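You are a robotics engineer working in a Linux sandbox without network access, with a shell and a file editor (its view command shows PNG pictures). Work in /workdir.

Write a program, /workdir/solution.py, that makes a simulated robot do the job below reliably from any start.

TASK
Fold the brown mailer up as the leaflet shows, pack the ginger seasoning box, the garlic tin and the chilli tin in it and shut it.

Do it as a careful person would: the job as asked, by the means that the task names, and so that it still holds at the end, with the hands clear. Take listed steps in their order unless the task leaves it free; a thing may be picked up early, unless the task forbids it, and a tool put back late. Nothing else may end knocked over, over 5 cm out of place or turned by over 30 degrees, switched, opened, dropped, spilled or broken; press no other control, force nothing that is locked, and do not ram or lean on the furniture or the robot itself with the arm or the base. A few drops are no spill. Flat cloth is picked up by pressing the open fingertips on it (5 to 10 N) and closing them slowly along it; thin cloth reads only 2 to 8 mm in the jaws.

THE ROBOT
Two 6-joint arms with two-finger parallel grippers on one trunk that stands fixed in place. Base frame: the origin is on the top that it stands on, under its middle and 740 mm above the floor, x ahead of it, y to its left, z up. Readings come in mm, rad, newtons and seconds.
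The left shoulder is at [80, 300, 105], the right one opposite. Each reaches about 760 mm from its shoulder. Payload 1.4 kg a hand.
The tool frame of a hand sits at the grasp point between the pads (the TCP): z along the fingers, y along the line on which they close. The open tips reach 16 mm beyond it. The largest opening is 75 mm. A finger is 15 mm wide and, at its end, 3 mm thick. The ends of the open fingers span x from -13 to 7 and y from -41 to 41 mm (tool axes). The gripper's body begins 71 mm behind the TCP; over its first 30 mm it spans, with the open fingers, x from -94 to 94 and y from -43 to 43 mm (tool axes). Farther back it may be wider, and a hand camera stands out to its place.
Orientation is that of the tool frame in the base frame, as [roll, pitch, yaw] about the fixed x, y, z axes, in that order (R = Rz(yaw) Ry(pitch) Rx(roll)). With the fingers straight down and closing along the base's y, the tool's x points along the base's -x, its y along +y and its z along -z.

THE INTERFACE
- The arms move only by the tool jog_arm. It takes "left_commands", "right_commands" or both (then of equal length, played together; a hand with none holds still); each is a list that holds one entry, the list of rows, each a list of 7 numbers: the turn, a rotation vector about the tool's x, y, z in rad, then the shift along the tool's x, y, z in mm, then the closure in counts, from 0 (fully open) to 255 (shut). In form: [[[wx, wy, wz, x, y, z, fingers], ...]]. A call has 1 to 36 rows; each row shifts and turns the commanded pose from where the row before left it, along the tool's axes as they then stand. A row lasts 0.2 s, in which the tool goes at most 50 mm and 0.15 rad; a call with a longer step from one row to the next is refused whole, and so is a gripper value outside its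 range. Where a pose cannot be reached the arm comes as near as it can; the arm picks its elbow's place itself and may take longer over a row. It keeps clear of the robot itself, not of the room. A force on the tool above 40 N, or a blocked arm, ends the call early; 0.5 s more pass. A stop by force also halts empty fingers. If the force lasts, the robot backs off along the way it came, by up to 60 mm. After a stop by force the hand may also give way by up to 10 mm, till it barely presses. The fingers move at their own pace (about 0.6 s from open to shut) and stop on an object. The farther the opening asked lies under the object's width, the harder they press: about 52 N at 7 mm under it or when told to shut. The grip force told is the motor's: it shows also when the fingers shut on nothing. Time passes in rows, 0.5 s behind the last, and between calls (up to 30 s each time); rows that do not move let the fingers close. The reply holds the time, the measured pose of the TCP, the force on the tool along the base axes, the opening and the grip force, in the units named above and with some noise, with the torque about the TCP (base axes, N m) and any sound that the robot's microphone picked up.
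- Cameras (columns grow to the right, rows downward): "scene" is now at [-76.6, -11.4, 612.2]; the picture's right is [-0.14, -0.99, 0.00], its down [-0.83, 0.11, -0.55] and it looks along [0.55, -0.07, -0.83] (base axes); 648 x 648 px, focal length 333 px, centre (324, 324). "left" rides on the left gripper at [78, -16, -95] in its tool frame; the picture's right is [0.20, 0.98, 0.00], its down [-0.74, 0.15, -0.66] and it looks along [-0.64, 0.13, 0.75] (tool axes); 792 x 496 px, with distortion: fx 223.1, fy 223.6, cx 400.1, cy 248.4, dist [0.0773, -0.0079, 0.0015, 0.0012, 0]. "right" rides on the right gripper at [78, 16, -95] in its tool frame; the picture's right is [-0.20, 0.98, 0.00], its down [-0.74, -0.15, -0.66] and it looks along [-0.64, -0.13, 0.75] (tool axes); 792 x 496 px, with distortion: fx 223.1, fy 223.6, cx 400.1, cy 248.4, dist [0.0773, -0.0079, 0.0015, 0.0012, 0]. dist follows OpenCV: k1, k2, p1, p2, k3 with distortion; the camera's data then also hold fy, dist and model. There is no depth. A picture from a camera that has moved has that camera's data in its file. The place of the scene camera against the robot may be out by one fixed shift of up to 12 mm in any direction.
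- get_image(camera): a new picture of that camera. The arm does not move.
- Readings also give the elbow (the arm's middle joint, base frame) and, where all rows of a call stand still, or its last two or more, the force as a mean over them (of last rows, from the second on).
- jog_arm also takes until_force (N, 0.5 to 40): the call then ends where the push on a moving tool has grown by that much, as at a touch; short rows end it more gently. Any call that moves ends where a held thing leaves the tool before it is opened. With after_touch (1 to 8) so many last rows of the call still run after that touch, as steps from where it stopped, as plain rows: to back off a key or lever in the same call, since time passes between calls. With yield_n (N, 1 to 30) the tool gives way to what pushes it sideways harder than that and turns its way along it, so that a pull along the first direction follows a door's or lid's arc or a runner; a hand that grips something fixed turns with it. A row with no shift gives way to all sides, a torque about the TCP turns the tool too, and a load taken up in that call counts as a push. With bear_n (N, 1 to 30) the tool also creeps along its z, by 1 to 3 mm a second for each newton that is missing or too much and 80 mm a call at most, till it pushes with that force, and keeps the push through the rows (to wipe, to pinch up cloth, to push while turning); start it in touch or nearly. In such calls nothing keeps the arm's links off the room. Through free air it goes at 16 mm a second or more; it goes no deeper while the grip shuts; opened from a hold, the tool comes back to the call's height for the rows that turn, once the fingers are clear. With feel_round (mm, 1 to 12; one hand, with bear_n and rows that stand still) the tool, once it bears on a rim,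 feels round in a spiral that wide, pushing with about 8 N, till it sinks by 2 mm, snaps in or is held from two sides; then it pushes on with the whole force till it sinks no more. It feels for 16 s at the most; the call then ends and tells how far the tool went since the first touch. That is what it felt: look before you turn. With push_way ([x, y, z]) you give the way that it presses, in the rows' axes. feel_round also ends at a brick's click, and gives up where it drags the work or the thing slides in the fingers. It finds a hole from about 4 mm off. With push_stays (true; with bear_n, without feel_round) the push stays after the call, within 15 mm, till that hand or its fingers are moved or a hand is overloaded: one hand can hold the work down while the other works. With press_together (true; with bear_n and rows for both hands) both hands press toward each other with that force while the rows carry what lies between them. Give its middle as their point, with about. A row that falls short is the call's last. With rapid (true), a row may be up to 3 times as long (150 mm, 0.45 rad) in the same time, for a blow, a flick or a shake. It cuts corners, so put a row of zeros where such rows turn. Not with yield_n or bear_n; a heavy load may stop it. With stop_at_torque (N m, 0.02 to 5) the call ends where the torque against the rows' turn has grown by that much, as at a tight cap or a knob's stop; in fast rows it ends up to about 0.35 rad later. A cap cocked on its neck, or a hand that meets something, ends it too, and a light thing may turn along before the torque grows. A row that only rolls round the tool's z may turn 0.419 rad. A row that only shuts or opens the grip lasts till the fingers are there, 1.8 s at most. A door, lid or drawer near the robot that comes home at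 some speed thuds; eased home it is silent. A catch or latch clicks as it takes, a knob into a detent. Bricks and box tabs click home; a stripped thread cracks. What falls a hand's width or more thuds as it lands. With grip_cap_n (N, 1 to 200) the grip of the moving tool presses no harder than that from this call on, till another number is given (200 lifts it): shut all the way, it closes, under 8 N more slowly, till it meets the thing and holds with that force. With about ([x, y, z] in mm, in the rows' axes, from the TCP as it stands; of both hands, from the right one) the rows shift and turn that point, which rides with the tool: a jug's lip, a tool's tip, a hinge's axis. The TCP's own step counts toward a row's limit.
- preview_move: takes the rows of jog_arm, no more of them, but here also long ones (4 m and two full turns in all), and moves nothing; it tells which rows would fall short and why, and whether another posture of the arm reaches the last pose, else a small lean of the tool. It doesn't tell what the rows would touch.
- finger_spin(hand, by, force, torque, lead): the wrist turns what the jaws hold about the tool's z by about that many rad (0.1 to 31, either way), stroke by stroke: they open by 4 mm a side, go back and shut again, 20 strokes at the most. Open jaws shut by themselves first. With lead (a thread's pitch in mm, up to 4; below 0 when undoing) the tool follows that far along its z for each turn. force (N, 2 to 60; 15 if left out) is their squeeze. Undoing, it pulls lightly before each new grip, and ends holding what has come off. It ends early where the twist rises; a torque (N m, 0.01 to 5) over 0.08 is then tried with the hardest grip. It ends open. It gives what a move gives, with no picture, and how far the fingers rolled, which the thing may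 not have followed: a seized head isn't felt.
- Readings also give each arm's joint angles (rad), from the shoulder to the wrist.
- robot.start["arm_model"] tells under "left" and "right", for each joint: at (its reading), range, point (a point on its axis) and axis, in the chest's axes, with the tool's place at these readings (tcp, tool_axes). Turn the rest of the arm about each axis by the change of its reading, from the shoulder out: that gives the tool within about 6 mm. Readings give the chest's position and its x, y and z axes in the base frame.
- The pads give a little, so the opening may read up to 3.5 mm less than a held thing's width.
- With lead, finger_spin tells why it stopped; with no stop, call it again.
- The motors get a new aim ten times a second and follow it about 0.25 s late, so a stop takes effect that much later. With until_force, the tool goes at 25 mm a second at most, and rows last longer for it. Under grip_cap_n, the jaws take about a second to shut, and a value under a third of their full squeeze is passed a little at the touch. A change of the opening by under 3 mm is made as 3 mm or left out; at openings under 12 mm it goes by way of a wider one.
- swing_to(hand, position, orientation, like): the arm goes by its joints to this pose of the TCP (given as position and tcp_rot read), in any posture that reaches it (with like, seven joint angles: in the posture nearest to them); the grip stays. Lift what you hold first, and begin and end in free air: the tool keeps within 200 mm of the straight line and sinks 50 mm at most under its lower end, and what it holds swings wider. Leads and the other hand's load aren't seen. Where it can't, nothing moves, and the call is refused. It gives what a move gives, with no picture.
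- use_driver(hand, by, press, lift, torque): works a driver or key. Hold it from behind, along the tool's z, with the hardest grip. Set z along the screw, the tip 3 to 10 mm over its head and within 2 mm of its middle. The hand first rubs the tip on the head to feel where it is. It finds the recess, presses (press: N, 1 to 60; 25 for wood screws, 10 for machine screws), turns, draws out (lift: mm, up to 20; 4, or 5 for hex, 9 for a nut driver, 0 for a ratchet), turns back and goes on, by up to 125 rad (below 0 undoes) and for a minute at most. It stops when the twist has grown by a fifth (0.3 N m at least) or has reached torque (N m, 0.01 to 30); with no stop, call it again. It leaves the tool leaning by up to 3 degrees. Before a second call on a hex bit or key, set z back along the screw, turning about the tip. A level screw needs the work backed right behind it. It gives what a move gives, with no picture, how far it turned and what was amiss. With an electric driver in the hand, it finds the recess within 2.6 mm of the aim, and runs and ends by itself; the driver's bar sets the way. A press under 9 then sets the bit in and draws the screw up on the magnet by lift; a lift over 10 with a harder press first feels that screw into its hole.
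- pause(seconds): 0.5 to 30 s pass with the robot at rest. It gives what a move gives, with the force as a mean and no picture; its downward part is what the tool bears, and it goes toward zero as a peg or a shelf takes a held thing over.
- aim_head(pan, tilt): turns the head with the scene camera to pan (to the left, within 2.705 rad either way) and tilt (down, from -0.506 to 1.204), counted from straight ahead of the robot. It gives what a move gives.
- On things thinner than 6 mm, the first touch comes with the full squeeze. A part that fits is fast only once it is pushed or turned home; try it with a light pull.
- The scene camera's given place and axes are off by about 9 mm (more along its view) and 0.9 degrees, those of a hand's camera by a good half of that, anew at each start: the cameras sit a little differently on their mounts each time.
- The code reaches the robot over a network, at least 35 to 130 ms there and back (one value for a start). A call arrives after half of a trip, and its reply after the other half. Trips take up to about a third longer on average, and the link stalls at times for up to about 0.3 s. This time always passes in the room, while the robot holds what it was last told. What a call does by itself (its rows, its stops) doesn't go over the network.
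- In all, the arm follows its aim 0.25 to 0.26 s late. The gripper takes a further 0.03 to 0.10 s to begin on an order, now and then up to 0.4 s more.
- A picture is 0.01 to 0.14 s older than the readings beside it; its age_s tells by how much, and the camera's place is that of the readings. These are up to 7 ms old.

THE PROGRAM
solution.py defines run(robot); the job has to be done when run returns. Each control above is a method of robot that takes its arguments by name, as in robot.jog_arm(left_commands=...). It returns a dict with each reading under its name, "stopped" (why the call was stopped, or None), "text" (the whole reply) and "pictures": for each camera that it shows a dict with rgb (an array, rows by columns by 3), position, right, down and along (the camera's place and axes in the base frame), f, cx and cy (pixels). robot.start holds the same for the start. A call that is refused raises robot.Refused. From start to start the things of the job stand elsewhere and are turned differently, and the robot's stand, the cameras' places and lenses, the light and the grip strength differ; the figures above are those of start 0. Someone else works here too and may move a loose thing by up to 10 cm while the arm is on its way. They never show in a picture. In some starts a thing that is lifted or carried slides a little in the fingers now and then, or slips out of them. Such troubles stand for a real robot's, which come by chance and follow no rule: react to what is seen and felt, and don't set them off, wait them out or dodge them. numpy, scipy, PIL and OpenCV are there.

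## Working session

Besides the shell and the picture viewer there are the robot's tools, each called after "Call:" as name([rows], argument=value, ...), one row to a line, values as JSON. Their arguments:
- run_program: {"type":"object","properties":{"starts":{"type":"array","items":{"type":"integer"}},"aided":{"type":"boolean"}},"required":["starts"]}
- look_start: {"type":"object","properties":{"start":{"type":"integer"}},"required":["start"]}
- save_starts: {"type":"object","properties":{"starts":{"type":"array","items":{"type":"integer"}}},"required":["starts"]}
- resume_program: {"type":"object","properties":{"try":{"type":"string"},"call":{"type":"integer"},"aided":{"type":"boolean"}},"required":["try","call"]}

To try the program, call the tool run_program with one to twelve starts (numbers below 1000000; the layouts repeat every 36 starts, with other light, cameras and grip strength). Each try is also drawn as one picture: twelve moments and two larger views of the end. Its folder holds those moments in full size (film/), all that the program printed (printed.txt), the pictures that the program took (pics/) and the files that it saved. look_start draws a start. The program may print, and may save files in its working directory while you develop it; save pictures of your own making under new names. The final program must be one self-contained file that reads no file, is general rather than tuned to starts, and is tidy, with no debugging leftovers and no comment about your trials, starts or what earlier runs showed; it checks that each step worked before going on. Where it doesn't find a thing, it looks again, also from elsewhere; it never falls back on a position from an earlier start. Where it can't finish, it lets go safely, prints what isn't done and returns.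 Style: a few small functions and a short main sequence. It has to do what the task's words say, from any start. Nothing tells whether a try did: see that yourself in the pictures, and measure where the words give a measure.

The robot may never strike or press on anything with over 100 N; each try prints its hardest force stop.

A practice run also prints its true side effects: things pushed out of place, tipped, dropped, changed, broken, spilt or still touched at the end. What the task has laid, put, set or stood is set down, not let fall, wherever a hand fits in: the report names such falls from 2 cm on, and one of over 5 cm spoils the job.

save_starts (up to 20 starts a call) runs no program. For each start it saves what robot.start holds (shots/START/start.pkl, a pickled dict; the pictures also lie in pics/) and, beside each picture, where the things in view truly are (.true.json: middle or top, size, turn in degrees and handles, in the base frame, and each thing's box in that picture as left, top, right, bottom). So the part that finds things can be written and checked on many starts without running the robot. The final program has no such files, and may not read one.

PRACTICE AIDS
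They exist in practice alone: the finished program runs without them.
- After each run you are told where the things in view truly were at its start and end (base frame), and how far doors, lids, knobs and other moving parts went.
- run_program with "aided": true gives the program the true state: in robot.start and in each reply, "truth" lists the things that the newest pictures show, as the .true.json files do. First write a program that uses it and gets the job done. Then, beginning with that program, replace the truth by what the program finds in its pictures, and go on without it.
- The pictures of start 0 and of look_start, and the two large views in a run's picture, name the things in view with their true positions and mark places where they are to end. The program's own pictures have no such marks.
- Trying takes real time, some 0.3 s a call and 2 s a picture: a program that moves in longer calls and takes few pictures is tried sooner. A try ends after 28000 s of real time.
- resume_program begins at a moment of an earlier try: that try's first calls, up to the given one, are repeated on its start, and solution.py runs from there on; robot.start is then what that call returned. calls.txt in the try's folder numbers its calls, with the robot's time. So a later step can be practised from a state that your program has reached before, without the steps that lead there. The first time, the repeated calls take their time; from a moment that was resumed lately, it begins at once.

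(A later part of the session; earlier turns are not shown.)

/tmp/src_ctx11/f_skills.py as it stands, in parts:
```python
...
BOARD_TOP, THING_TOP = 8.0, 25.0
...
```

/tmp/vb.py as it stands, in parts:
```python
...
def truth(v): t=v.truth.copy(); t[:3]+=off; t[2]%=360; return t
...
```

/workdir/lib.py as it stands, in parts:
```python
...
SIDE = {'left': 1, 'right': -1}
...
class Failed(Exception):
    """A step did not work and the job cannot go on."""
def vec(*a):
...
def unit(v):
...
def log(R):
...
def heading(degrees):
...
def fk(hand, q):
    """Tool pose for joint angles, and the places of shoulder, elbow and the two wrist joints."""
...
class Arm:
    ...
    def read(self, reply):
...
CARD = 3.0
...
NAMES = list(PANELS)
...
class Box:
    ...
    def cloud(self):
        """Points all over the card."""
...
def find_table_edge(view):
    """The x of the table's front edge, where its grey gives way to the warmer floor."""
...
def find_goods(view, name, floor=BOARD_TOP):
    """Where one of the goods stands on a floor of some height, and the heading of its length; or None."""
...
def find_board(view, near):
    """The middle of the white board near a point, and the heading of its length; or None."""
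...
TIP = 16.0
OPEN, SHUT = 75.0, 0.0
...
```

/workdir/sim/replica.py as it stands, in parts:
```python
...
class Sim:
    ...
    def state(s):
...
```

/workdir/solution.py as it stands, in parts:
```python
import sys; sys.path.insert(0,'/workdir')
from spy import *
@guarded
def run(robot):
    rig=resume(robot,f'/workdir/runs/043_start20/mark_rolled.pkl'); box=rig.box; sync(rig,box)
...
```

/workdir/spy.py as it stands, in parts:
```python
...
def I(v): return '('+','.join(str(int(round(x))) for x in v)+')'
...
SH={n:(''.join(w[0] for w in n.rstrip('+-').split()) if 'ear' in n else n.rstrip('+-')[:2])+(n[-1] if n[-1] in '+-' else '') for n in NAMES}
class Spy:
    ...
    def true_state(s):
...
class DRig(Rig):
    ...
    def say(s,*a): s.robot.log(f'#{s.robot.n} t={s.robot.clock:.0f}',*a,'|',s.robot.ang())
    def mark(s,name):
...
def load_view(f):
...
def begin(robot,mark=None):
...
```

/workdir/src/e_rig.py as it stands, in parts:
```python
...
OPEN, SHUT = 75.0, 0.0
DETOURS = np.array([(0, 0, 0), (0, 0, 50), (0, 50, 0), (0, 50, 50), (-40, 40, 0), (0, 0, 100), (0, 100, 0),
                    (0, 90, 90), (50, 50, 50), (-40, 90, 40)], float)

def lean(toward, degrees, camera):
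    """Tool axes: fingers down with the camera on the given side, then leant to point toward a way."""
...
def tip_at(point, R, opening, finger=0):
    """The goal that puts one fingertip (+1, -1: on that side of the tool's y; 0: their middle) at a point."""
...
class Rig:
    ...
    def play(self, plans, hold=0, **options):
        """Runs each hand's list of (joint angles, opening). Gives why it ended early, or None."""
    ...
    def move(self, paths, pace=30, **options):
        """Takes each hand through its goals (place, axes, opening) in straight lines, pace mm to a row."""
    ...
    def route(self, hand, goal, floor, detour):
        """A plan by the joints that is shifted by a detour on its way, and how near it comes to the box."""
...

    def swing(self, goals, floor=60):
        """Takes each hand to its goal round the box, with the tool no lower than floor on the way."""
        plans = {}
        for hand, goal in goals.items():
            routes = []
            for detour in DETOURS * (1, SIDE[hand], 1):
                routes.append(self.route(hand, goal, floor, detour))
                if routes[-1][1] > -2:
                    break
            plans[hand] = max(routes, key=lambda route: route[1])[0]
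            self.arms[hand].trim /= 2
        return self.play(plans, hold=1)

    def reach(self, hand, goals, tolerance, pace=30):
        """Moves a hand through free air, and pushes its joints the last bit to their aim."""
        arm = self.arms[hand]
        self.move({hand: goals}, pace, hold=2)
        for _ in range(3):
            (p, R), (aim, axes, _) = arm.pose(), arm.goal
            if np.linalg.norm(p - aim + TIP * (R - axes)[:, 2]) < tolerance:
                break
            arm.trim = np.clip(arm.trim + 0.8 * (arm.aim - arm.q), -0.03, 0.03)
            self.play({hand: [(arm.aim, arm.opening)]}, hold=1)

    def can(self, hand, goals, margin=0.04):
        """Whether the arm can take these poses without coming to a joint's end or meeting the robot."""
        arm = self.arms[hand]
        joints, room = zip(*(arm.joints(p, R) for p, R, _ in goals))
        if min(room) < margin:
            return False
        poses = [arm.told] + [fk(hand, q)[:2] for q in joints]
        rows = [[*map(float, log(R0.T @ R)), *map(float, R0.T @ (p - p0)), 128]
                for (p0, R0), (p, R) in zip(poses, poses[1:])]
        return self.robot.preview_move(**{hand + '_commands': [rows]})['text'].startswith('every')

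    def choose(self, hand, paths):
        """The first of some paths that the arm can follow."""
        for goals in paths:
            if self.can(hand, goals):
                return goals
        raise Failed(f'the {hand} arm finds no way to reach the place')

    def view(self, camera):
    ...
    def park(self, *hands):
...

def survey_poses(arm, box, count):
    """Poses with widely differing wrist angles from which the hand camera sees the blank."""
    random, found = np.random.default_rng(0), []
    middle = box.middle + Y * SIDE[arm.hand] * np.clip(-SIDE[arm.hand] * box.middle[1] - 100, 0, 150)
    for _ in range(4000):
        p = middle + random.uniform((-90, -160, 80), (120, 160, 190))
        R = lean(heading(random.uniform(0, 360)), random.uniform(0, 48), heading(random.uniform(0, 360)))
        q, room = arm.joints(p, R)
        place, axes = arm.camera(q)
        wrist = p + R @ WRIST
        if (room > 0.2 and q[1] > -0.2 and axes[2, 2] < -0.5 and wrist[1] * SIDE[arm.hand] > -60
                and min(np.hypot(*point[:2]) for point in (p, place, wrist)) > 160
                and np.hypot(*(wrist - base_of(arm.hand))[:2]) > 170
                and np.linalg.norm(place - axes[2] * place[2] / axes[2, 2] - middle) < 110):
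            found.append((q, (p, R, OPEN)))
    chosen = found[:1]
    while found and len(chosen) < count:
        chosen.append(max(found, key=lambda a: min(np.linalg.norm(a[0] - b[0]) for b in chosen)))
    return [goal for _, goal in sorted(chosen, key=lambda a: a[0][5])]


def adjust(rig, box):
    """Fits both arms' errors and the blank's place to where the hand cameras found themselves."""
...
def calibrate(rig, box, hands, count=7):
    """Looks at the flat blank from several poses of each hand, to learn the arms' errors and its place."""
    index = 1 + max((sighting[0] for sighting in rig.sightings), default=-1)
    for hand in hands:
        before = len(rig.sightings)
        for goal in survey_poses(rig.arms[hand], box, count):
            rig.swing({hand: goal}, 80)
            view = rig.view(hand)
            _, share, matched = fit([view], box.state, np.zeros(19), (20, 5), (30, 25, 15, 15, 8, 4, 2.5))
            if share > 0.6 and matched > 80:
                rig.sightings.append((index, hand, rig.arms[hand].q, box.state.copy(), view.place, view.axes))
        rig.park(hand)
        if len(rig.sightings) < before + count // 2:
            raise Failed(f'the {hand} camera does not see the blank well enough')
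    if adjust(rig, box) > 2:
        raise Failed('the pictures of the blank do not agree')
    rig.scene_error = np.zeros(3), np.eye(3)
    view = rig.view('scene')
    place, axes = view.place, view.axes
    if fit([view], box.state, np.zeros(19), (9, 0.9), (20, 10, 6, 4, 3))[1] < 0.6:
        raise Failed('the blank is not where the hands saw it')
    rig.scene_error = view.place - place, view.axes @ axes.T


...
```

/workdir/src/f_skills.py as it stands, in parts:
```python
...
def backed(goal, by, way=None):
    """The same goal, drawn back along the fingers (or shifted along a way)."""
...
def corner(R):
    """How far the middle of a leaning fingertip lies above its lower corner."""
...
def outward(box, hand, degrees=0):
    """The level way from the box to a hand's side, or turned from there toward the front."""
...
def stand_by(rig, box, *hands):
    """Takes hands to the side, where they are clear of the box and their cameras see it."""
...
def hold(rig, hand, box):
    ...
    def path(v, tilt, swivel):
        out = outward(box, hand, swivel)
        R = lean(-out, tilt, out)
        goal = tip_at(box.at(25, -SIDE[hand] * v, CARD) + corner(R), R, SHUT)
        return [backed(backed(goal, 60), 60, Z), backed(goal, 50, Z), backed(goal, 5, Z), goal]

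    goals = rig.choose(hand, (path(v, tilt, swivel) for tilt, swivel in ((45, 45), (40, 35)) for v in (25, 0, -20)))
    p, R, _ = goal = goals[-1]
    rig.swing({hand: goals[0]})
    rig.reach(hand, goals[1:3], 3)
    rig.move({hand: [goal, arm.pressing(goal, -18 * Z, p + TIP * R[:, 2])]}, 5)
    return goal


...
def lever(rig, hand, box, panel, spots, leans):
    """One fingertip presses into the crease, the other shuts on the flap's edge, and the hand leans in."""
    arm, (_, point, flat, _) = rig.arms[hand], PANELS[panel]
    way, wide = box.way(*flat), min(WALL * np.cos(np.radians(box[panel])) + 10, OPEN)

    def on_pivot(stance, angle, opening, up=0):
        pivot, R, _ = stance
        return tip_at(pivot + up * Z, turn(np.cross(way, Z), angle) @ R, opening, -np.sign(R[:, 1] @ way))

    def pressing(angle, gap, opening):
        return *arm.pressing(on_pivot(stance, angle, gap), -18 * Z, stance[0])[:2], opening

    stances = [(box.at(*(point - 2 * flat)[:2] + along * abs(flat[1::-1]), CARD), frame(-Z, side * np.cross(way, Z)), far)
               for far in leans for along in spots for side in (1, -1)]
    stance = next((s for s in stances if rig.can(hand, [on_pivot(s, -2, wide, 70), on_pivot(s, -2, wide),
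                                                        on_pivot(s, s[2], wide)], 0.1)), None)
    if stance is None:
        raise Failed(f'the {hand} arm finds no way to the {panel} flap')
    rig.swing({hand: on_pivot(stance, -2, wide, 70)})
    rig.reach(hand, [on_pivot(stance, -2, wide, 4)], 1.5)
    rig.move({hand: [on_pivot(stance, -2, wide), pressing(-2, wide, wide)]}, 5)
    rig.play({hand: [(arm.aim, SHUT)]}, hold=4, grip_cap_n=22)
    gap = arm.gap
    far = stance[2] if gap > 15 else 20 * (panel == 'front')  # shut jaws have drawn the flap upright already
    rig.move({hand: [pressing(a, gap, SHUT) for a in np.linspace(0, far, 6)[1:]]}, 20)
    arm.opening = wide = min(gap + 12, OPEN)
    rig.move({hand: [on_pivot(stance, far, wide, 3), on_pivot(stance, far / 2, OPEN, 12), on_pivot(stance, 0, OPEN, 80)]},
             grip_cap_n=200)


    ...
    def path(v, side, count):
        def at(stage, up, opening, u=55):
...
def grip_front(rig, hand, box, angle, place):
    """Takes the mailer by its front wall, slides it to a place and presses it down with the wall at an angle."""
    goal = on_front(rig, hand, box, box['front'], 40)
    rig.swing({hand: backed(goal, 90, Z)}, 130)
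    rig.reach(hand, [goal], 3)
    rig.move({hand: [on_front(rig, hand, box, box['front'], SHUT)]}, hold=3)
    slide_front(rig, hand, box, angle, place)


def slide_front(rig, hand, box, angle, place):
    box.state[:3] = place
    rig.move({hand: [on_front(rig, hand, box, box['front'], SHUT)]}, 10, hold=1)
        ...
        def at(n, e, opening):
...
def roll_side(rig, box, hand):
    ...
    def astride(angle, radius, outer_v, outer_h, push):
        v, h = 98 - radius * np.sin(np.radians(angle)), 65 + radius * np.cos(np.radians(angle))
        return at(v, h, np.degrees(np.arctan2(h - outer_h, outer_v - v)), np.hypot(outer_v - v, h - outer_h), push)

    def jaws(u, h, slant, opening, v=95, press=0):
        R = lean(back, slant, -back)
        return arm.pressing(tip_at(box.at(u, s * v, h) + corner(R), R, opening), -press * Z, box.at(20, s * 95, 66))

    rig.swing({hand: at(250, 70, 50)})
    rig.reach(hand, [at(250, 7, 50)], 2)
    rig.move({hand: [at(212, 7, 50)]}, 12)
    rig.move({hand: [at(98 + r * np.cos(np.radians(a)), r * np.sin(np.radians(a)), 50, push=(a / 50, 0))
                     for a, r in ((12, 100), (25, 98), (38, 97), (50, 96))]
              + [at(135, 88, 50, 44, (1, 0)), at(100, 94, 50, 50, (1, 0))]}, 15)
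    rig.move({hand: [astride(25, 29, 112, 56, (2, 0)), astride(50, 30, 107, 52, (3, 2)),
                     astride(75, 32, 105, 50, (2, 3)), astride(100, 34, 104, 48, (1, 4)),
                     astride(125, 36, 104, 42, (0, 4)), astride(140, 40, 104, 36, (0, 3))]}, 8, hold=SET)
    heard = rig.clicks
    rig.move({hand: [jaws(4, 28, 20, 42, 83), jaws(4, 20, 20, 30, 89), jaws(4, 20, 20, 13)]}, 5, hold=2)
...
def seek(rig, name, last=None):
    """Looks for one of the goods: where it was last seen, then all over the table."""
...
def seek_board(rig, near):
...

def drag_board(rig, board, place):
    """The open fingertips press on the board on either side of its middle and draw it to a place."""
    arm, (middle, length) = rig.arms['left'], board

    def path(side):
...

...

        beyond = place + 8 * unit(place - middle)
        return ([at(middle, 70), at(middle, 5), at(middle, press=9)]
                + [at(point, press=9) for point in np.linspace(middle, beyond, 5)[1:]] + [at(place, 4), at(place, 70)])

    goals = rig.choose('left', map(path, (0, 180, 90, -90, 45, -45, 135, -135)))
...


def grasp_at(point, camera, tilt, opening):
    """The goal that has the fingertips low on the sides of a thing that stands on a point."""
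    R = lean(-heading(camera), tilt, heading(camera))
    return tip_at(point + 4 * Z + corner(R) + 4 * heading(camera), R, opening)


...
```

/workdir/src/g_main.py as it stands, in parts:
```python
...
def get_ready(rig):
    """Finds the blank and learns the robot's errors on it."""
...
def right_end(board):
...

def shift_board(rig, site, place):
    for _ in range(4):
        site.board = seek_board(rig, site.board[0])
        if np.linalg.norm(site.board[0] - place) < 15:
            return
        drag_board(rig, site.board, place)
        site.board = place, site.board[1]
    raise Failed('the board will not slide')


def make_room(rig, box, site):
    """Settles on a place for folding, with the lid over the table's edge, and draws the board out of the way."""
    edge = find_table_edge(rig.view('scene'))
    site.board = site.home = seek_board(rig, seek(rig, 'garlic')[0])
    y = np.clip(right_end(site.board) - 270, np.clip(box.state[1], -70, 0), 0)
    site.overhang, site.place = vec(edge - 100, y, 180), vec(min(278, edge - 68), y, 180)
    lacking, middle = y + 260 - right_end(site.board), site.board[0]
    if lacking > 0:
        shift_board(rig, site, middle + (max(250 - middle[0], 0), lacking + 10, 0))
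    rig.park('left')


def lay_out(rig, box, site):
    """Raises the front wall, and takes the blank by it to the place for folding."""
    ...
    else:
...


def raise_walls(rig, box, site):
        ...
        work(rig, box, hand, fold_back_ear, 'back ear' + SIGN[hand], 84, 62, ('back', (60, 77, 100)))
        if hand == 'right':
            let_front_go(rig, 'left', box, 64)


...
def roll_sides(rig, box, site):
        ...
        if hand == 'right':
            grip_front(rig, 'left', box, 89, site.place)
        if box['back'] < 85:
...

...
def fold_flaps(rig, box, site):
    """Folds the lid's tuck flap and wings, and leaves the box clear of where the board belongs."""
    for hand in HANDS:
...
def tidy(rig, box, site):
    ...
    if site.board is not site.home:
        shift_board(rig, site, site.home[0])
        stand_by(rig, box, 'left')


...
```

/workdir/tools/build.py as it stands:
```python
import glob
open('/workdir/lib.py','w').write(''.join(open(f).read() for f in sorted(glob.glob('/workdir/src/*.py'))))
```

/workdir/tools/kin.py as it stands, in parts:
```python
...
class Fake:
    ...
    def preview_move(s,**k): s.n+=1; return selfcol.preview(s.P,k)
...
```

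```bash
cd /workdir; python3 - <<'E'
p='src/e_rig.py'; s=open(p).read()
s=s.replace('''DETOURS = np.array([(0, 0, 0), (0, 0, 50), (0, 50, 0), (0, 50, 50), (-40, 40, 0), (0, 0, 100), (0, 100, 0),
                    (0, 90, 90), (50, 50, 50), (-40, 90, 40)], float)''','''DETOURS = np.array([(0, 0, 0), (0, 0, 50), (0, 50, 0), (0, 50, 50), (60, 0, 20), (-40, 40, 0), (0, 0, 100), (0, 100, 0),
                    (0, 90, 90), (50, 50, 50), (-40, 90, 40), (100, 0, 60), (30, -60, 50)], float)''')
a=s.index('    def swing('); b=s.index('    def reach(')
s=s[:a]+'''    def swing(self, goals, floor=60):
        """Takes each hand to its goal round the box, with the tool no lower than floor on the way."""
        plans = {}
        for hand, goal in goals.items():
            routes = []
            for detour in DETOURS * (1, SIDE[hand], 1):
                plan, gap = self.route(hand, goal, floor, detour)
                if gap > max((best for _, best in routes), default=-np.inf):
                    free = self.allows(hand, [q for q, _ in plan[::-1 - len(plan) // 30][::-1]])
                    routes.append((plan, gap - 200 * (not free)))
                if routes[-1][1] > -2:
                    break
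            plans[hand] = max(routes, key=lambda route: route[1])[0]
            self.arms[hand].trim /= 2
        return self.play(plans, hold=1)

'''+s[b:]
a=s.index('    def can('); b=s.index('    def choose(')
s=s[:a]+'''    def allows(self, hand, joints):
        """Whether the robot lets the arm take these joint angles one after another."""
        poses = [self.arms[hand].told] + [fk(hand, q)[:2] for q in joints]
        rows = [[*map(float, log(R0.T @ R)), *map(float, R0.T @ (p - p0)), 128]
                for (p0, R0), (p, R) in zip(poses, poses[1:])]
        return self.robot.preview_move(**{hand + '_commands': [rows]})['text'].startswith('every')

    def can(self, hand, goals, margin=0.04):
        """Whether the arm can take these poses without coming to a joint's end or meeting the robot."""
        joints, room = zip(*(self.arms[hand].joints(p, R) for p, R, _ in goals))
        return min(room) > margin and self.allows(hand, joints)

'''+s[b:]
s=s.replace('''def survey_poses(arm, box, count):
    """Poses with widely differing wrist angles from which the hand camera sees the blank."""
    random, found = np.random.default_rng(0), []
''','''def survey_poses(rig, hand, box, count):
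    """Poses with widely differing wrist angles from which the hand camera sees the blank."""
    arm, random, found, chosen = rig.arms[hand], np.random.default_rng(0), [], []
''')
s=s.replace('''    chosen = found[:1]
    while found and len(chosen) < count:
        chosen.append(max(found, key=lambda a: min(np.linalg.norm(a[0] - b[0]) for b in chosen)))
''','''    while found and len(chosen) < count:
        found.sort(key=lambda a: min((np.linalg.norm(a[0] - b[0]) for b in chosen), default=0))
        q, goal = found.pop()
        if rig.can(hand, [goal]):
            chosen.append((q, goal))
''').replace("survey_poses(rig.arms[hand], box, count)","survey_poses(rig, hand, box, count)")
open(p,'w').write(s)

p='src/f_skills.py'; s=open(p).read()
s=s.replace('''    rig.swing({hand: at(250, 70, 50)})
    rig.reach(hand, [at(250, 7, 50)], 2)
    rig.move({hand: [at(212, 7, 50)]}, 12)
''','''    rig.swing({hand: at(245, 70, 45)})
    rig.reach(hand, [at(245, 7, 45)], 2)
    rig.move({hand: [at(212, 7, 45)]}, 12)
''')
s=s.replace('''        beyond = place + 8 * unit(place - middle)
        return ([at(middle, 70), at(middle, 5), at(middle, press=9)]
                + [at(point, press=9) for point in np.linspace(middle, beyond, 5)[1:]] + [at(place, 4), at(place, 70)])
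''','''        return ([at(middle, 70), at(middle, 5)] + [at(point, press=9) for point in way] + [at(place, 4), at(place, 70)])

    near, far = sorted((middle, place), key=lambda point: point[1])
    round_base = near + (np.clip(min(255, far[0]) - near[0], 0, None), min(15, far[1] - near[1]), 0)
    way = [middle, round_base, (round_base + place) / 2, place + 5 * unit(place - round_base)]
''').replace('''place + 5 * unit(place - round_base)]

    goals''','''place + 5 * unit(place - round_base)]
    goals''')
s=s.replace('''def grasp_at(''','''def push_right(rig, box, by):
    """The left hand's open fingertips push the shut box to the right."""
    out = outward(box, 'left')
    touch = tip_at(box.at(0, -102, 30), lean(-out, 20, out), OPEN)
    end = backed(touch, by, -Y)
    rig.swing({'left': backed(touch, 25, out + 2 * Z)})
    rig.move({'left': [backed(touch, 12, out), touch, end, backed(end, 12, out), backed(end, 25, out + 2 * Z)]}, 15)
    box.state[1] -= by


def grasp_at(''')
open(p,'w').write(s)

p='src/g_main.py'; s=open(p).read()
a=s.index('def shift_board'); b=s.index('def lay_out')
s=s[:a]+'''def shift_board(rig, site, place):
    for _ in range(4):
        drag_board(rig, site.board, place)
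        site.board = seek_board(rig, place)
        if np.linalg.norm(site.board[0] - place) < 13:
            return
    raise Failed('the board will not slide')


def make_room(rig, box, site):
    """Settles on a place for folding, with the lid over the table's edge, and draws the board out of the way."""
    edge = find_table_edge(rig.view('scene'))
    site.board = site.home = seek_board(rig, seek(rig, 'garlic')[0])
    if right_end(site.board) < 180:
        shift_board(rig, site, vec(min(315, edge - 52), site.board[0][1] + 188 - right_end(site.board), BOARD_TOP))
    y = np.clip(right_end(site.board) - 260, -80, 0)
    site.overhang, site.place = vec(edge - 100, y, 180), vec(min(278, edge - 68), y, 180)
    rig.park('left')


'''+s[b:]
s=s.replace("grip_front(rig, 'left', box, 89, site.place)","grip_front(rig, 'left', box, 89, (site.place[0], 0, 180))")
s=s.replace('''        if hand == 'right':
            slide_front(rig, 'left', box, 89, (site.place[0], min(right_end(site.home) - 105, 0), 180))
''','').replace('''"""Folds the lid's tuck flap and wings, and leaves the box clear of where the board belongs."""''','''"""Folds the lid's tuck flap and wings."""''')
s=s.replace('''        shift_board(rig, site, site.home[0])
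        stand_by(rig, box, 'left')
''','''        in_the_way = box.cloud()[:, 1].max() - right_end(site.home)
        if in_the_way > 0:
            push_right(rig, box, in_the_way)
        site.board = seek_board(rig, site.board[0])
        shift_board(rig, site, site.home[0] + 18 * unit(site.board[0] - site.home[0]))
        stand_by(rig, box, 'left')
''')
open(p,'w').write(s)
p='src/f_skills.py'; s=open(p).read()
s=s.replace('''    slide_front(rig, hand, box, angle, place)


def slide_front(rig, hand, box, angle, place):
''','')
open(p,'w').write(s)
E
python3 tools/build.py; sed -i 's/ drag_board / drag_board push_right hold let_go /' tools/kin.py
(python3 tools/kin.py 0 1 6 8 14 16 17 19 31 > /tmp/kin_a.txt 2>&1 &) ; python3 tools/kin.py 18 24 27 29 30 32 21 23 7 > /tmp/kin_b.txt 2>&1; sleep 15; cat /tmp/kin_a.txt /tmp/kin_b.txt | paste - - | cut -c1-250
```

```text
0 The mailer is folded, packed and shut.	    () sim 836 calls 560 pics 94 cpu 18 {}
1 The mailer is folded, packed and shut.	    () sim 834 calls 556 pics 94 cpu 17 {('hold', 'right'): -5, ('let_go', 'right'): 4}
6 The mailer is folded, packed and shut.	    () sim 828 calls 560 pics 94 cpu 20 {}
8 The mailer is folded, packed and shut.	    () sim 847 calls 572 pics 96 cpu 22 {('hold', 'right'): -5, ('let_go', 'right'): 4}
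14 The mailer is folded, packed and shut.	    () sim 846 calls 564 pics 96 cpu 16 {('hold', 'right'): -5, ('let_go', 'right'): 4}
16 The mailer is folded, packed and shut.	    () sim 826 calls 560 pics 94 cpu 21 {('hold', 'right'): -18, ('let_go', 'right'): -12}
17 The mailer is folded, packed and shut.	    () sim 836 calls 574 pics 94 cpu 23 {('hold', 'right'): -5, ('let_go', 'right'): 4}
19 The mailer is folded, packed and shut.	    () sim 787 calls 508 pics 87 cpu 14 {}
31 The mailer is folded, packed and shut.	    () sim 796 calls 509 pics 87 cpu 14 {('fold_back', 'left'): -2, ('pick', 'left'): 7}
18 The mailer is folded, packed and shut.	    () sim 829 calls 557 pics 94 cpu 19 {('hold', 'right'): -5, ('let_go', 'right'): 4}
24 The mailer is folded, packed and shut.	    () sim 847 calls 567 pics 96 cpu 16 {('hold', 'right'): -5, ('let_go', 'right'): 4}
27 The mailer is folded, packed and shut.	    () sim 825 calls 559 pics 94 cpu 20 {}
29 The mailer is folded, packed and shut.	    () sim 846 calls 566 pics 96 cpu 17 {}
30 The mailer is folded, packed and shut.	    () sim 818 calls 553 pics 94 cpu 18 {('hold', 'right'): -5, ('let_go', 'right'): 4}
32 The mailer is folded, packed and shut.	    () sim 843 calls 563 pics 96 cpu 18 {('hold', 'right'): -5, ('let_go', 'right'): 4}
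21 The mailer is folded, packed and shut.	    () sim 764 calls 499 pics 86 cpu 15 {}
23 The mailer is folded, packed and shut.	    () sim 784 calls 508 pics 87 cpu 15 {('fold_back', 'left'): -2}
7 The mailer is folded, packed and shut.	    () sim 788 calls 508 pics 87 cpu 14 {('lever', 'left'): 0}
```

```bash
cd /workdir; df -h . | tail -1; du -sh runs; python3 - <<'E'
p='src/f_skills.py'; s=open(p).read()
s=s.replace('''        goal = tip_at(box.at(25, -SIDE[hand] * v, CARD) + corner(R), R, SHUT)
        return [backed(backed(goal, 60), 60, Z), backed(goal, 50, Z), backed(goal, 5, Z), goal]

    goals = rig.choose(hand, (path(v, tilt, swivel) for tilt, swivel in ((45, 45), (40, 35)) for v in (25, 0, -20)))
    p, R, _ = goal = goals[-1]
    rig.swing({hand: goals[0]})
    rig.reach(hand, goals[1:3], 3)
    rig.move({hand: [goal, arm.pressing(goal, -18 * Z, p + TIP * R[:, 2])]}, 5)
    return goal
''','''        point = box.at(25, -SIDE[hand] * v, CARD)
        goal = tip_at(point + corner(R), R, SHUT)
        return [backed(backed(goal, 60), 60, Z), backed(goal, 50, Z), backed(goal, 5, Z), goal,
                arm.pressing(goal, -18 * Z, point)]

    goals = rig.choose(hand, (path(v, tilt, swivel) for tilt, swivel in ((45, 45), (40, 35)) for v in (25, 0, -20)))
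    rig.swing({hand: goals[0]})
    rig.reach(hand, goals[1:3], 3)
    rig.move({hand: goals[3:]}, 5)
    return goals[3]
''')
s=s.replace('''    def pressing(angle, gap, opening):
        return *arm.pressing(on_pivot(stance, angle, gap), -18 * Z, stance[0])[:2], opening
''','''    def pressing(stance, angle, gap, opening):
        return *arm.pressing(on_pivot(stance, angle, gap), -18 * Z, stance[0])[:2], opening
''')
s=s.replace('''on_pivot(s, -2, wide),
                                                        on_pivot(s, s[2], wide)], 0.1)), None)''','''pressing(s, -2, wide, wide),
                                                        pressing(s, s[2], wide, wide)], 0.08)), None)''')
s=s.replace("pressing(-2, wide, wide)]}, 5)","pressing(stance, -2, wide, wide)]}, 5)").replace("[pressing(a, gap, SHUT) for","[pressing(stance, a, gap, SHUT) for")
open(p,'w').write(s)
p='src/g_main.py'; s=open(p).read()
s=s.replace("- 260, -80, 0)","- 260, -80, -15)").replace("vec(edge - 100, y, 180)","vec(max(edge - 100, 242), y, 180)")
open(p,'w').write(s)

s=open('spy.py').read()
s+='''
STAGES='make_room lay_out raise_walls roll_sides pack fold_flaps shut tidy'.split()
def instrument(rig):
    """tags every skill and logs what the looks give against the truth"""
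    def wrap(name):
        f=getattr(lib,name)
        def g(*a,**k):
            old,loud=rig.tag,rig.loud; rig.tag=name; rig.loud=loud and name not in('calibrate','stand_by','look_down')
            try: r=f(*a,**k)
            finally: rig.tag,rig.loud=old,loud
            if name=='calibrate': rig.say('CAL',rig.box.state[:3],*[a.error for a in rig.arms.values()],rig.scene_error[0],len(rig.sightings))
            if name in('pick','put','roll_side'): rig.say('RESULT',name,r,things(rig))
            return r
        setattr(lib,name,g)
    for n in 'calibrate lever carry fold_back grip_front tilt_front release_front fold_front_ear fold_back_ear raise_back roll_side fold_tuck fold_wing lower_lid brace tuck_in press_lid pick put drag_board look_down stand_by push_right'.split():
        if hasattr(lib,n): wrap(n)
    m=lib.measure
    def measure(views,box,doubts,shift=25):
        st,share=m(views,box,doubts,shift); T=rig.robot.true_state(); d=st-T; d[2]=(d[2]+180)%360-180
        rig.say(f'LOOK s{shift} {share:.2f} d{I(d[:3])}',' '.join(f'{SH[n]}:{a:.0f}/{t:.0f}' for n,a,t in zip(NAMES[1:],st[3:],T[3:]) if n in doubts or abs(a-t)>6))
        return st,share
    lib.measure=measure
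    for n in('find_goods','find_board','find_table_edge'):
        def g(*a,f=getattr(lib,n),n=n):
            r=f(*a); rig.robot.log(f'#{rig.robot.n} FIND',n,a[1] if n=='find_goods' else '',(I(r[0]),round(r[1])) if isinstance(r,tuple) else r,things(rig)); return r
        setattr(lib,n,g)
def things(rig): return ' '.join(f"{k[:2] if 'board' not in k else 'B'}{I(v['centre'])}{v['yaw']:.0f}"+(f"t{v['tilt']}" if v['tilt'] else '') for k,v in rig.robot.truth.items() if any(w in k for w in('ginger','garlic','chilli','board')))
def job(robot,marks=None,last='tidy'):
    """the whole job, or from a stage's mark on: marks = {start: (try, stage)}"""
    first=marks[START][1] if marks and START in marks else None
    rig=begin(robot,f'/workdir/runs/{marks[START][0]}/mark_{first}.pkl' if first else None); instrument(rig)
    try:
        if not first: rig.site=SimpleNamespace(); rig.tag='ready'; lib.get_ready(rig)
        for name in STAGES[STAGES.index(first or STAGES[0]):STAGES.index(last)+1]:
            rig.tag=name; rig.mark(name); getattr(lib,name)(rig,rig.box,rig.site)
        rig.mark('end'); print('DONE',round(rig.robot.clock))
    except (Failed,robot.Refused) as why: print('FAILED',rig.tag,rig.robot.n,why); rig.say('FAILED',why); rig.mark('failed')
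    except Exception: print(traceback.format_exc()[-500:]); rig.say('CRASH',traceback.format_exc())
'''
open('spy.py','w').write(s)
open('solution.py','w').write('''import sys; sys.path.insert(0,'/workdir')
from spy import *
def run(robot): job(robot)
''')
E
python3 tools/build.py; python3 tools/kin.py 16 1 23 7 | paste - - | cut -c1-200
cat > /tmp/g4.py <<'E'
import sys,os; sys.path.insert(0,'/workdir'); os.chdir('/tmp/x')
from spy import *
for c,n in((293,'ginger'),(293,'garlic'),(293,'chilli'),(317,'garlic'),(317,'chilli'),(342,'chilli'),(317,'ginger')):
    v=load_view(f'/workdir/runs/045_start20/v/{c:04d}.pkl'); t=[x for k,x in v.all.items() if n in k][0]
    r=find_goods(v,n); b=find_board(v,vec(230,490,0))
    print(c,n,r and (r[0]-t['centre'],r[1]-t['yaw']),b,[(x['centre'],x['yaw']) for k,x in v.all.items() if 'board' in k])
E
python3 /tmp/g4.py
```

```text
/dev/vda        252G  3.1G   79G   4% /
1.4G	runs
16 The mailer is folded, packed and shut.	    () sim 828 calls 564 pics 94 cpu 20 {('hold', 'right'): 7}
1 The mailer is folded, packed and shut.	    () sim 834 calls 557 pics 94 cpu 15 {}
23 The mailer is folded, packed and shut.	    () sim 783 calls 509 pics 87 cpu 16 {}
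7 Not done: the left arm cannot reach [335. 155.  28.]	    ('raise_walls', 'lever') sim 195 calls 160 pics 34 cpu 9 {('lever', 'left'): 0}
293 ginger (array([-2.2,  4.8, -9. ]), -0.3099327087402344) (array([246., 490.,   8.]), 122) [([251.0, 480.0, 4.0], 34.0)]
293 garlic (array([ 0.,  6., -9.]), 56.0) (array([246., 490.,   8.]), 122) [([251.0, 480.0, 4.0], 34.0)]
293 chilli None (array([246., 490.,   8.]), 122) [([251.0, 480.0, 4.0], 34.0)]
317 garlic (array([-3.,  6., -9.]), 56.0) (array([242., 490.,   8.]), 122) [([251.0, 480.0, 4.0], 34.0)]
317 chilli (array([-3.,  9., -9.]), 56.0) (array([242., 490.,   8.]), 122) [([251.0, 480.0, 4.0], 34.0)]
342 chilli (array([-4.,  6., -9.]), 56.0) (array([238., 490.,   8.]), 122) [([251.0, 480.0, 4.0], 34.0)]
317 ginger None (array([242., 490.,   8.]), 122) [([251.0, 480.0, 4.0], 34.0)]
```

```bash
cd /workdir; python3 - <<'E'
p='src/f_skills.py'; s=open(p).read()
a=s.index('    stance = next((s for'); b=s.index('    if stance is None')
s=s[:a]+'''    stance = next((s for s in stances if rig.can(hand, [
        on_pivot(s, -2, wide, 70), pressing(s, -2, wide, wide), pressing(s, s[2], 60, 60), on_pivot(s, s[2], 40, 3),
        on_pivot(s, s[2], OPEN, 3), on_pivot(s, 0, OPEN, 80)], 0.06)), None)
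'''+s[b:]
s=s.replace("point + 4 * Z + corner(R) + 4 * heading(camera)","point + 5 * Z + corner(R) + 4 * heading(camera)")
open(p,'w').write(s)
E
python3 tools/build.py; python3 tools/kin.py 7 6 | paste - - | cut -c1-200
```

```text
7 The mailer is folded, packed and shut.	    () sim 782 calls 511 pics 87 cpu 19 {}
6 The mailer is folded, packed and shut.	    () sim 828 calls 560 pics 94 cpu 22 {}
```

Call:
run_program(starts=[56,59,43,39,57,69,36,52,60,42,50,68], aided=true)

```text
start 56: the program ran to its end; ended at 199 s after 218 calls; force stops 0; side effects: none; picture: runs/046_start56/film.png
truly, at the start (base frame, mm): brown mailer middle [246.0, 115.0, 2.0], turned 105.0 degrees; ginger seasoning box middle [297.0, 403.0, 17.0], turned 33.0 degrees; brown mailer inside top [243.0, 114.0, 3.0], turned 105.0 degrees; garlic tin middle [248.0, 478.0, 17.0], turned 33.0 degrees; chilli tin middle [199.0, 553.0, 17.0], turned 33.0 degrees; brown mailer right front ear middle [300.0, 253.0, 2.0], turned to -0.0 degrees (shut 90.0, open 0.0); brown mailer front wall middle [331.0, 137.0, 2.0], turned to 0.0 degrees (shut 90.0, open 0.0); brown mailer right outer wall middle [213.0, 241.0, 2.0], turned to -0.0 degrees (shut 90.0, open 0.0); brown mailer right wall top middle [204.0, 274.0, 2.0], turned to 0.0 degrees (shut 90.0, open 0.0); brown mailer right inner wall middle [196.0, 307.0, 2.0], turned to 0.0 degrees (shut 90.0, open 0.0); white prep board middle [248.0, 478.0, 4.0], turned 33.0 degrees; brown mailer left inner wall middle [297.0, -78.0, 2.0], turned to 0.0 degrees (shut 90.0, open 0.0); brown mailer left wall top middle [288.0, -44.0, 2.0], turned to 0.0 degrees (shut 90.0, open 0.0); brown mailer left front ear middle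 [361.0, 21.0, 2.0], turned to -0.0 degrees (shut 90.0, open 0.0); brown mailer right back ear middle [132.0, 209.0, 2.0], turned to 0.0 degrees (shut 90.0, open 0.0); brown mailer left outer wall middle [280.0, -11.0, 2.0], turned to -0.0 degrees (shut 90.0, open 0.0)
truly, at the end (base frame, mm): brown mailer middle [289.0, -22.0, 2.0], turned -121.0 degrees; ginger seasoning box middle [297.0, 403.0, 17.0], turned 33.0 degrees; brown mailer inside top [293.0, -24.0, 3.0], turned -121.0 degrees; garlic tin middle [248.0, 478.0, 17.0], turned 33.0 degrees; brown mailer front wall middle [225.0, 16.0, 27.0], turned to 53.4 degrees (shut 90.0, open 0.0); brown mailer left front ear middle [287.0, 119.0, 26.0], turned to 0.0 degrees (shut 90.0, open 0.0); brown mailer right front ear middle [164.0, -87.0, 26.0], turned to 0.2 degrees (shut 90.0, open 0.0); brown mailer left outer wall middle [356.0, 89.0, 2.0], turned to 0.1 degrees (shut 90.0, open 0.0); brown mailer left wall top middle [374.0, 119.0, 2.0], turned to -0.1 degrees (shut 90.0, open 0.0); brown mailer back wall middle [365.0, -68.0, 2.0], turned to 0.0 degrees (shut 90.0, open 0.0); brown mailer right outer wall middle [222.0, -134.0, 2.0], turned to 0.0 degrees (shut 90.0, open 0.0); brown mailer left inner wall middle [391.0, 149.0, 2.0], turned to -0.1 degrees (shut 90.0, open 0.0); brown mailer left back ear middle [425.0, 36.0, 2.0], turned to 0.5 degrees (shut 90.0, open 0.0); brown mailer right wall top middle [205.0, -164.0, 2.0], turned to -0.0 degrees (shut 90.0, open 0.0); brown mailer right back ear middle [302.0, -170.0, 2.0], turned to 0.4 degrees (shut 90.0, open 0.0); brown mailer right inner wall middle [187.0, -193.0, 2.0], turned to -0.0 degrees (shut 90.0, open 0.0)
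truly, parts that move: brown mailer right front ear turns from 90 (shut) to 0 (open) degrees: -0 at the start, -0 to 0.2 on the way, 0.2 at the end; brown mailer front wall turns from 90 (shut) to 0 (open) degrees: 0 at the start, 0 to 106.7 on the way, 53.4 at the end; brown mailer right outer wall turns from 90 (shut) to 0 (open) degrees: -0 at the start, -0 to 0.6 on the way, 0 at the end; brown mailer right wall top turns from 90 (shut) to 0 (open) degrees: 0 at the start, -0.1 to 0 on the way, -0 at the end; brown mailer right inner wall turns from 90 (shut) to 0 (open) degrees: 0 at the start, -0.1 to 0 on the way, -0 at the end; brown mailer left inner wall turns from 90 (shut) to 0 (open) degrees: 0 at the start, -0.1 to 0 on the way, -0.1 at the end; brown mailer left wall top turns from 90 (shut) to 0 (open) degrees: 0 at the start, -0.1 to 0 on the way, -0.1 at the end; brown mailer left front ear turns from 90 (shut) to 0 (open) degrees: -0 at the start, -0 to -0 on the way, 0 at the end
FAILED lay_out 218 the blank does not get to the place for folding

start 59: the program ran to its end; ended at 193 s after 198 calls; force stops 0; side effects: none; picture: runs/046_start59/film.png
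truly, at the start (base frame, mm): brown mailer middle [229.0, 201.0, 2.0], turned 77.0 degrees; ginger seasoning box middle [222.0, 558.0, 17.0], turned 84.0 degrees; brown mailer inside top [225.0, 202.0, 3.0], turned 77.0 degrees; garlic tin middle [133.0, 567.0, 17.0], turned 84.0 degrees; chilli tin middle [43.0, 577.0, 17.0], turned 84.0 degrees; brown mailer right front ear middle [340.0, 298.0, 2.0], turned to -0.0 degrees (shut 90.0, open 0.0); brown mailer front wall middle [314.0, 181.0, 2.0], turned to -0.0 degrees (shut 90.0, open 0.0); brown mailer right outer wall middle [258.0, 327.0, 2.0], turned to -0.0 degrees (shut 90.0, open 0.0); brown mailer right wall top middle [266.0, 361.0, 2.0], turned to 0.0 degrees (shut 90.0, open 0.0); brown mailer right inner wall middle [273.0, 395.0, 2.0], turned to 0.0 degrees (shut 90.0, open 0.0); brown mailer right back ear middle [171.0, 337.0, 2.0], turned to 0.0 degrees (shut 90.0, open 0.0); brown mailer left front ear middle [286.0, 64.0, 2.0], turned to -0.0 degrees (shut 90.0, open 0.0); brown mailer back wall middle [143.0, 220.0, 2.0], turned to -0.0 degrees (shut 90.0, open 0.0); brown mailer left outer wall middle [200.0, 74.0, 2.0], turned to -0.0 degrees (shut 90.0, open 0.0); brown mailer right lid wing middle [83.0, 347.0, 2.0], turned to 0.0 degrees (shut 90.0, open 0.0); brown mailer left wall top middle [192.0, 40.0, 2.0], turned to 0.0 degrees (shut 90.0, open 0.0)
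truly, at the end (base frame, mm): brown mailer middle [236.0, -15.0, 2.0], turned -121.0 degrees; ginger seasoning box middle [222.0, 558.0, 17.0], turned 84.0 degrees; brown mailer inside top [240.0, -17.0, 3.0], turned -121.0 degrees; garlic tin middle [133.0, 567.0, 17.0], turned 84.0 degrees; chilli tin middle [43.0, 577.0, 17.0], turned 84.0 degrees; brown mailer front wall middle [176.0, 21.0, 29.0], turned to 63.4 degrees (shut 90.0, open 0.0); brown mailer left front ear middle [238.0, 124.0, 29.0], turned to 0.0 degrees (shut 90.0, open 0.0); brown mailer left outer wall middle [303.0, 96.0, 2.0], turned to 0.1 degrees (shut 90.0, open 0.0); brown mailer right front ear middle [115.0, -82.0, 29.0], turned to -0.0 degrees (shut 90.0, open 0.0); brown mailer left wall top middle [321.0, 126.0, 2.0], turned to -0.0 degrees (shut 90.0, open 0.0); brown mailer back wall middle [312.0, -61.0, 2.0], turned to 0.1 degrees (shut 90.0, open 0.0); brown mailer right outer wall middle [169.0, -127.0, 2.0], turned to 0.0 degrees (shut 90.0, open 0.0); brown mailer left inner wall middle [339.0, 155.0, 2.0], turned to -0.1 degrees (shut 90.0, open 0.0); brown mailer left back ear middle [372.0, 43.0, 2.0], turned to 0.4 degrees (shut 90.0, open 0.0); brown mailer right wall top middle [151.0, -157.0, 2.0], turned to -0.0 degrees (shut 90.0, open 0.0); brown mailer right back ear middle [249.0, -163.0, 2.0], turned to 0.3 degrees (shut 90.0, open 0.0)
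truly, parts that move: brown mailer right front ear turns from 90 (shut) to 0 (open) degrees: -0 at the start, -0 to -0 on the way, -0 at the end; brown mailer front wall turns from 90 (shut) to 0 (open) degrees: -0 at the start, -0 to 123.7 on the way, 63.4 at the end; brown mailer right outer wall turns from 90 (shut) to 0 (open) degrees: -0 at the start, -0 to 0.3 on the way, 0 at the end; brown mailer right wall top turns from 90 (shut) to 0 (open) degrees: 0 at the start, -0.1 to 0 on the way, -0 at the end; brown mailer right inner wall turns from 90 (shut) to 0 (open) degrees: 0 at the start, -0.1 to 0 on the way, -0.1 at the end; brown mailer right back ear turns from 90 (shut) to 0 (open) degrees: 0 at the start, 0 to 0.3 on the way, 0.3 at the end; brown mailer left front ear turns from 90 (shut) to 0 (open) degrees: -0 at the start, -0 to -0 on the way, 0 at the end; brown mailer back wall turns from 90 (shut) to 0 (open) degrees: -0 at the start, -0.2 to 1.1 on the way, 0.1 at the end
FAILED lay_out 198 the blank does not get to the place for folding

start 43: the program ran to its end; ended at 217 s after 200 calls; force stops 0; side effects: none; picture: runs/046_start43/film.png
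truly, at the start (base frame, mm): brown mailer middle [241.0, 238.0, 2.0], turned 100.0 degrees; ginger seasoning box middle [335.0, 596.0, 17.0], turned 103.0 degrees; brown mailer inside top [237.0, 237.0, 3.0], turned 100.0 degrees; garlic tin middle [248.0, 576.0, 17.0], turned 103.0 degrees; chilli tin middle [160.0, 555.0, 17.0], turned 103.0 degrees; brown mailer front wall middle [328.0, 253.0, 2.0], turned to 0.0 degrees (shut 90.0, open 0.0); brown mailer right front ear middle [306.0, 371.0, 2.0], turned to -0.0 degrees (shut 90.0, open 0.0); brown mailer left front ear middle [348.0, 135.0, 2.0], turned to -0.0 degrees (shut 90.0, open 0.0); brown mailer right outer wall middle [219.0, 366.0, 2.0], turned to -0.0 degrees (shut 90.0, open 0.0); brown mailer left outer wall middle [264.0, 110.0, 2.0], turned to -0.0 degrees (shut 90.0, open 0.0); brown mailer right inner wall middle [206.0, 434.0, 2.0], turned to 0.0 degrees (shut 90.0, open 0.0); brown mailer back wall middle [154.0, 222.0, 2.0], turned to -0.0 degrees (shut 90.0, open 0.0); brown mailer left wall top middle [270.0, 75.0, 2.0], turned to 0.0 degrees (shut 90.0, open 0.0); brown mailer left inner wall middle [276.0, 42.0, 2.0], turned to 0.0 degrees (shut 90.0, open 0.0); brown mailer left back ear middle [177.0, 104.0, 2.0], turned to 0.0 degrees (shut 90.0, open 0.0); white prep board middle [248.0, 576.0, 4.0], turned 103.0 degrees
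truly, at the end (base frame, mm): brown mailer middle [343.0, -22.0, 2.0], turned -113.0 degrees; brown mailer inside top [346.0, -24.0, 3.0], turned -113.0 degrees; chilli tin middle [160.0, 555.0, 17.0], turned 103.0 degrees; brown mailer front wall middle [274.0, 8.0, 27.0], turned to 53.8 degrees (shut 90.0, open 0.0); brown mailer left front ear middle [322.0, 117.0, 26.0], turned to -0.0 degrees (shut 90.0, open 0.0); brown mailer right front ear middle [227.0, -103.0, 26.0], turned to 0.0 degrees (shut 90.0, open 0.0); brown mailer left outer wall middle [394.0, 97.0, 2.0], turned to 0.1 degrees (shut 90.0, open 0.0); brown mailer left wall top middle [408.0, 129.0, 2.0], turned to -0.0 degrees (shut 90.0, open 0.0); brown mailer back wall middle [423.0, -57.0, 2.0], turned to 0.0 degrees (shut 90.0, open 0.0); brown mailer right outer wall middle [291.0, -141.0, 2.0], turned to 0.0 degrees (shut 90.0, open 0.0); brown mailer left inner wall middle [422.0, 160.0, 2.0], turned to -0.0 degrees (shut 90.0, open 0.0); brown mailer left back ear middle [470.0, 53.0, 2.0], turned to 0.8 degrees (shut 90.0, open 0.0); brown mailer right wall top middle [277.0, -173.0, 2.0], turned to -0.0 degrees (shut 90.0, open 0.0); brown mailer right back ear middle [374.0, -167.0, 2.0], turned to 0.7 degrees (shut 90.0, open 0.0); brown mailer right inner wall middle [263.0, -205.0, 2.0], turned to -0.0 degrees (shut 90.0, open 0.0); brown mailer lid middle [503.0, -92.0, 2.0], turned to -0.1 degrees (shut 90.0, open 0.0)
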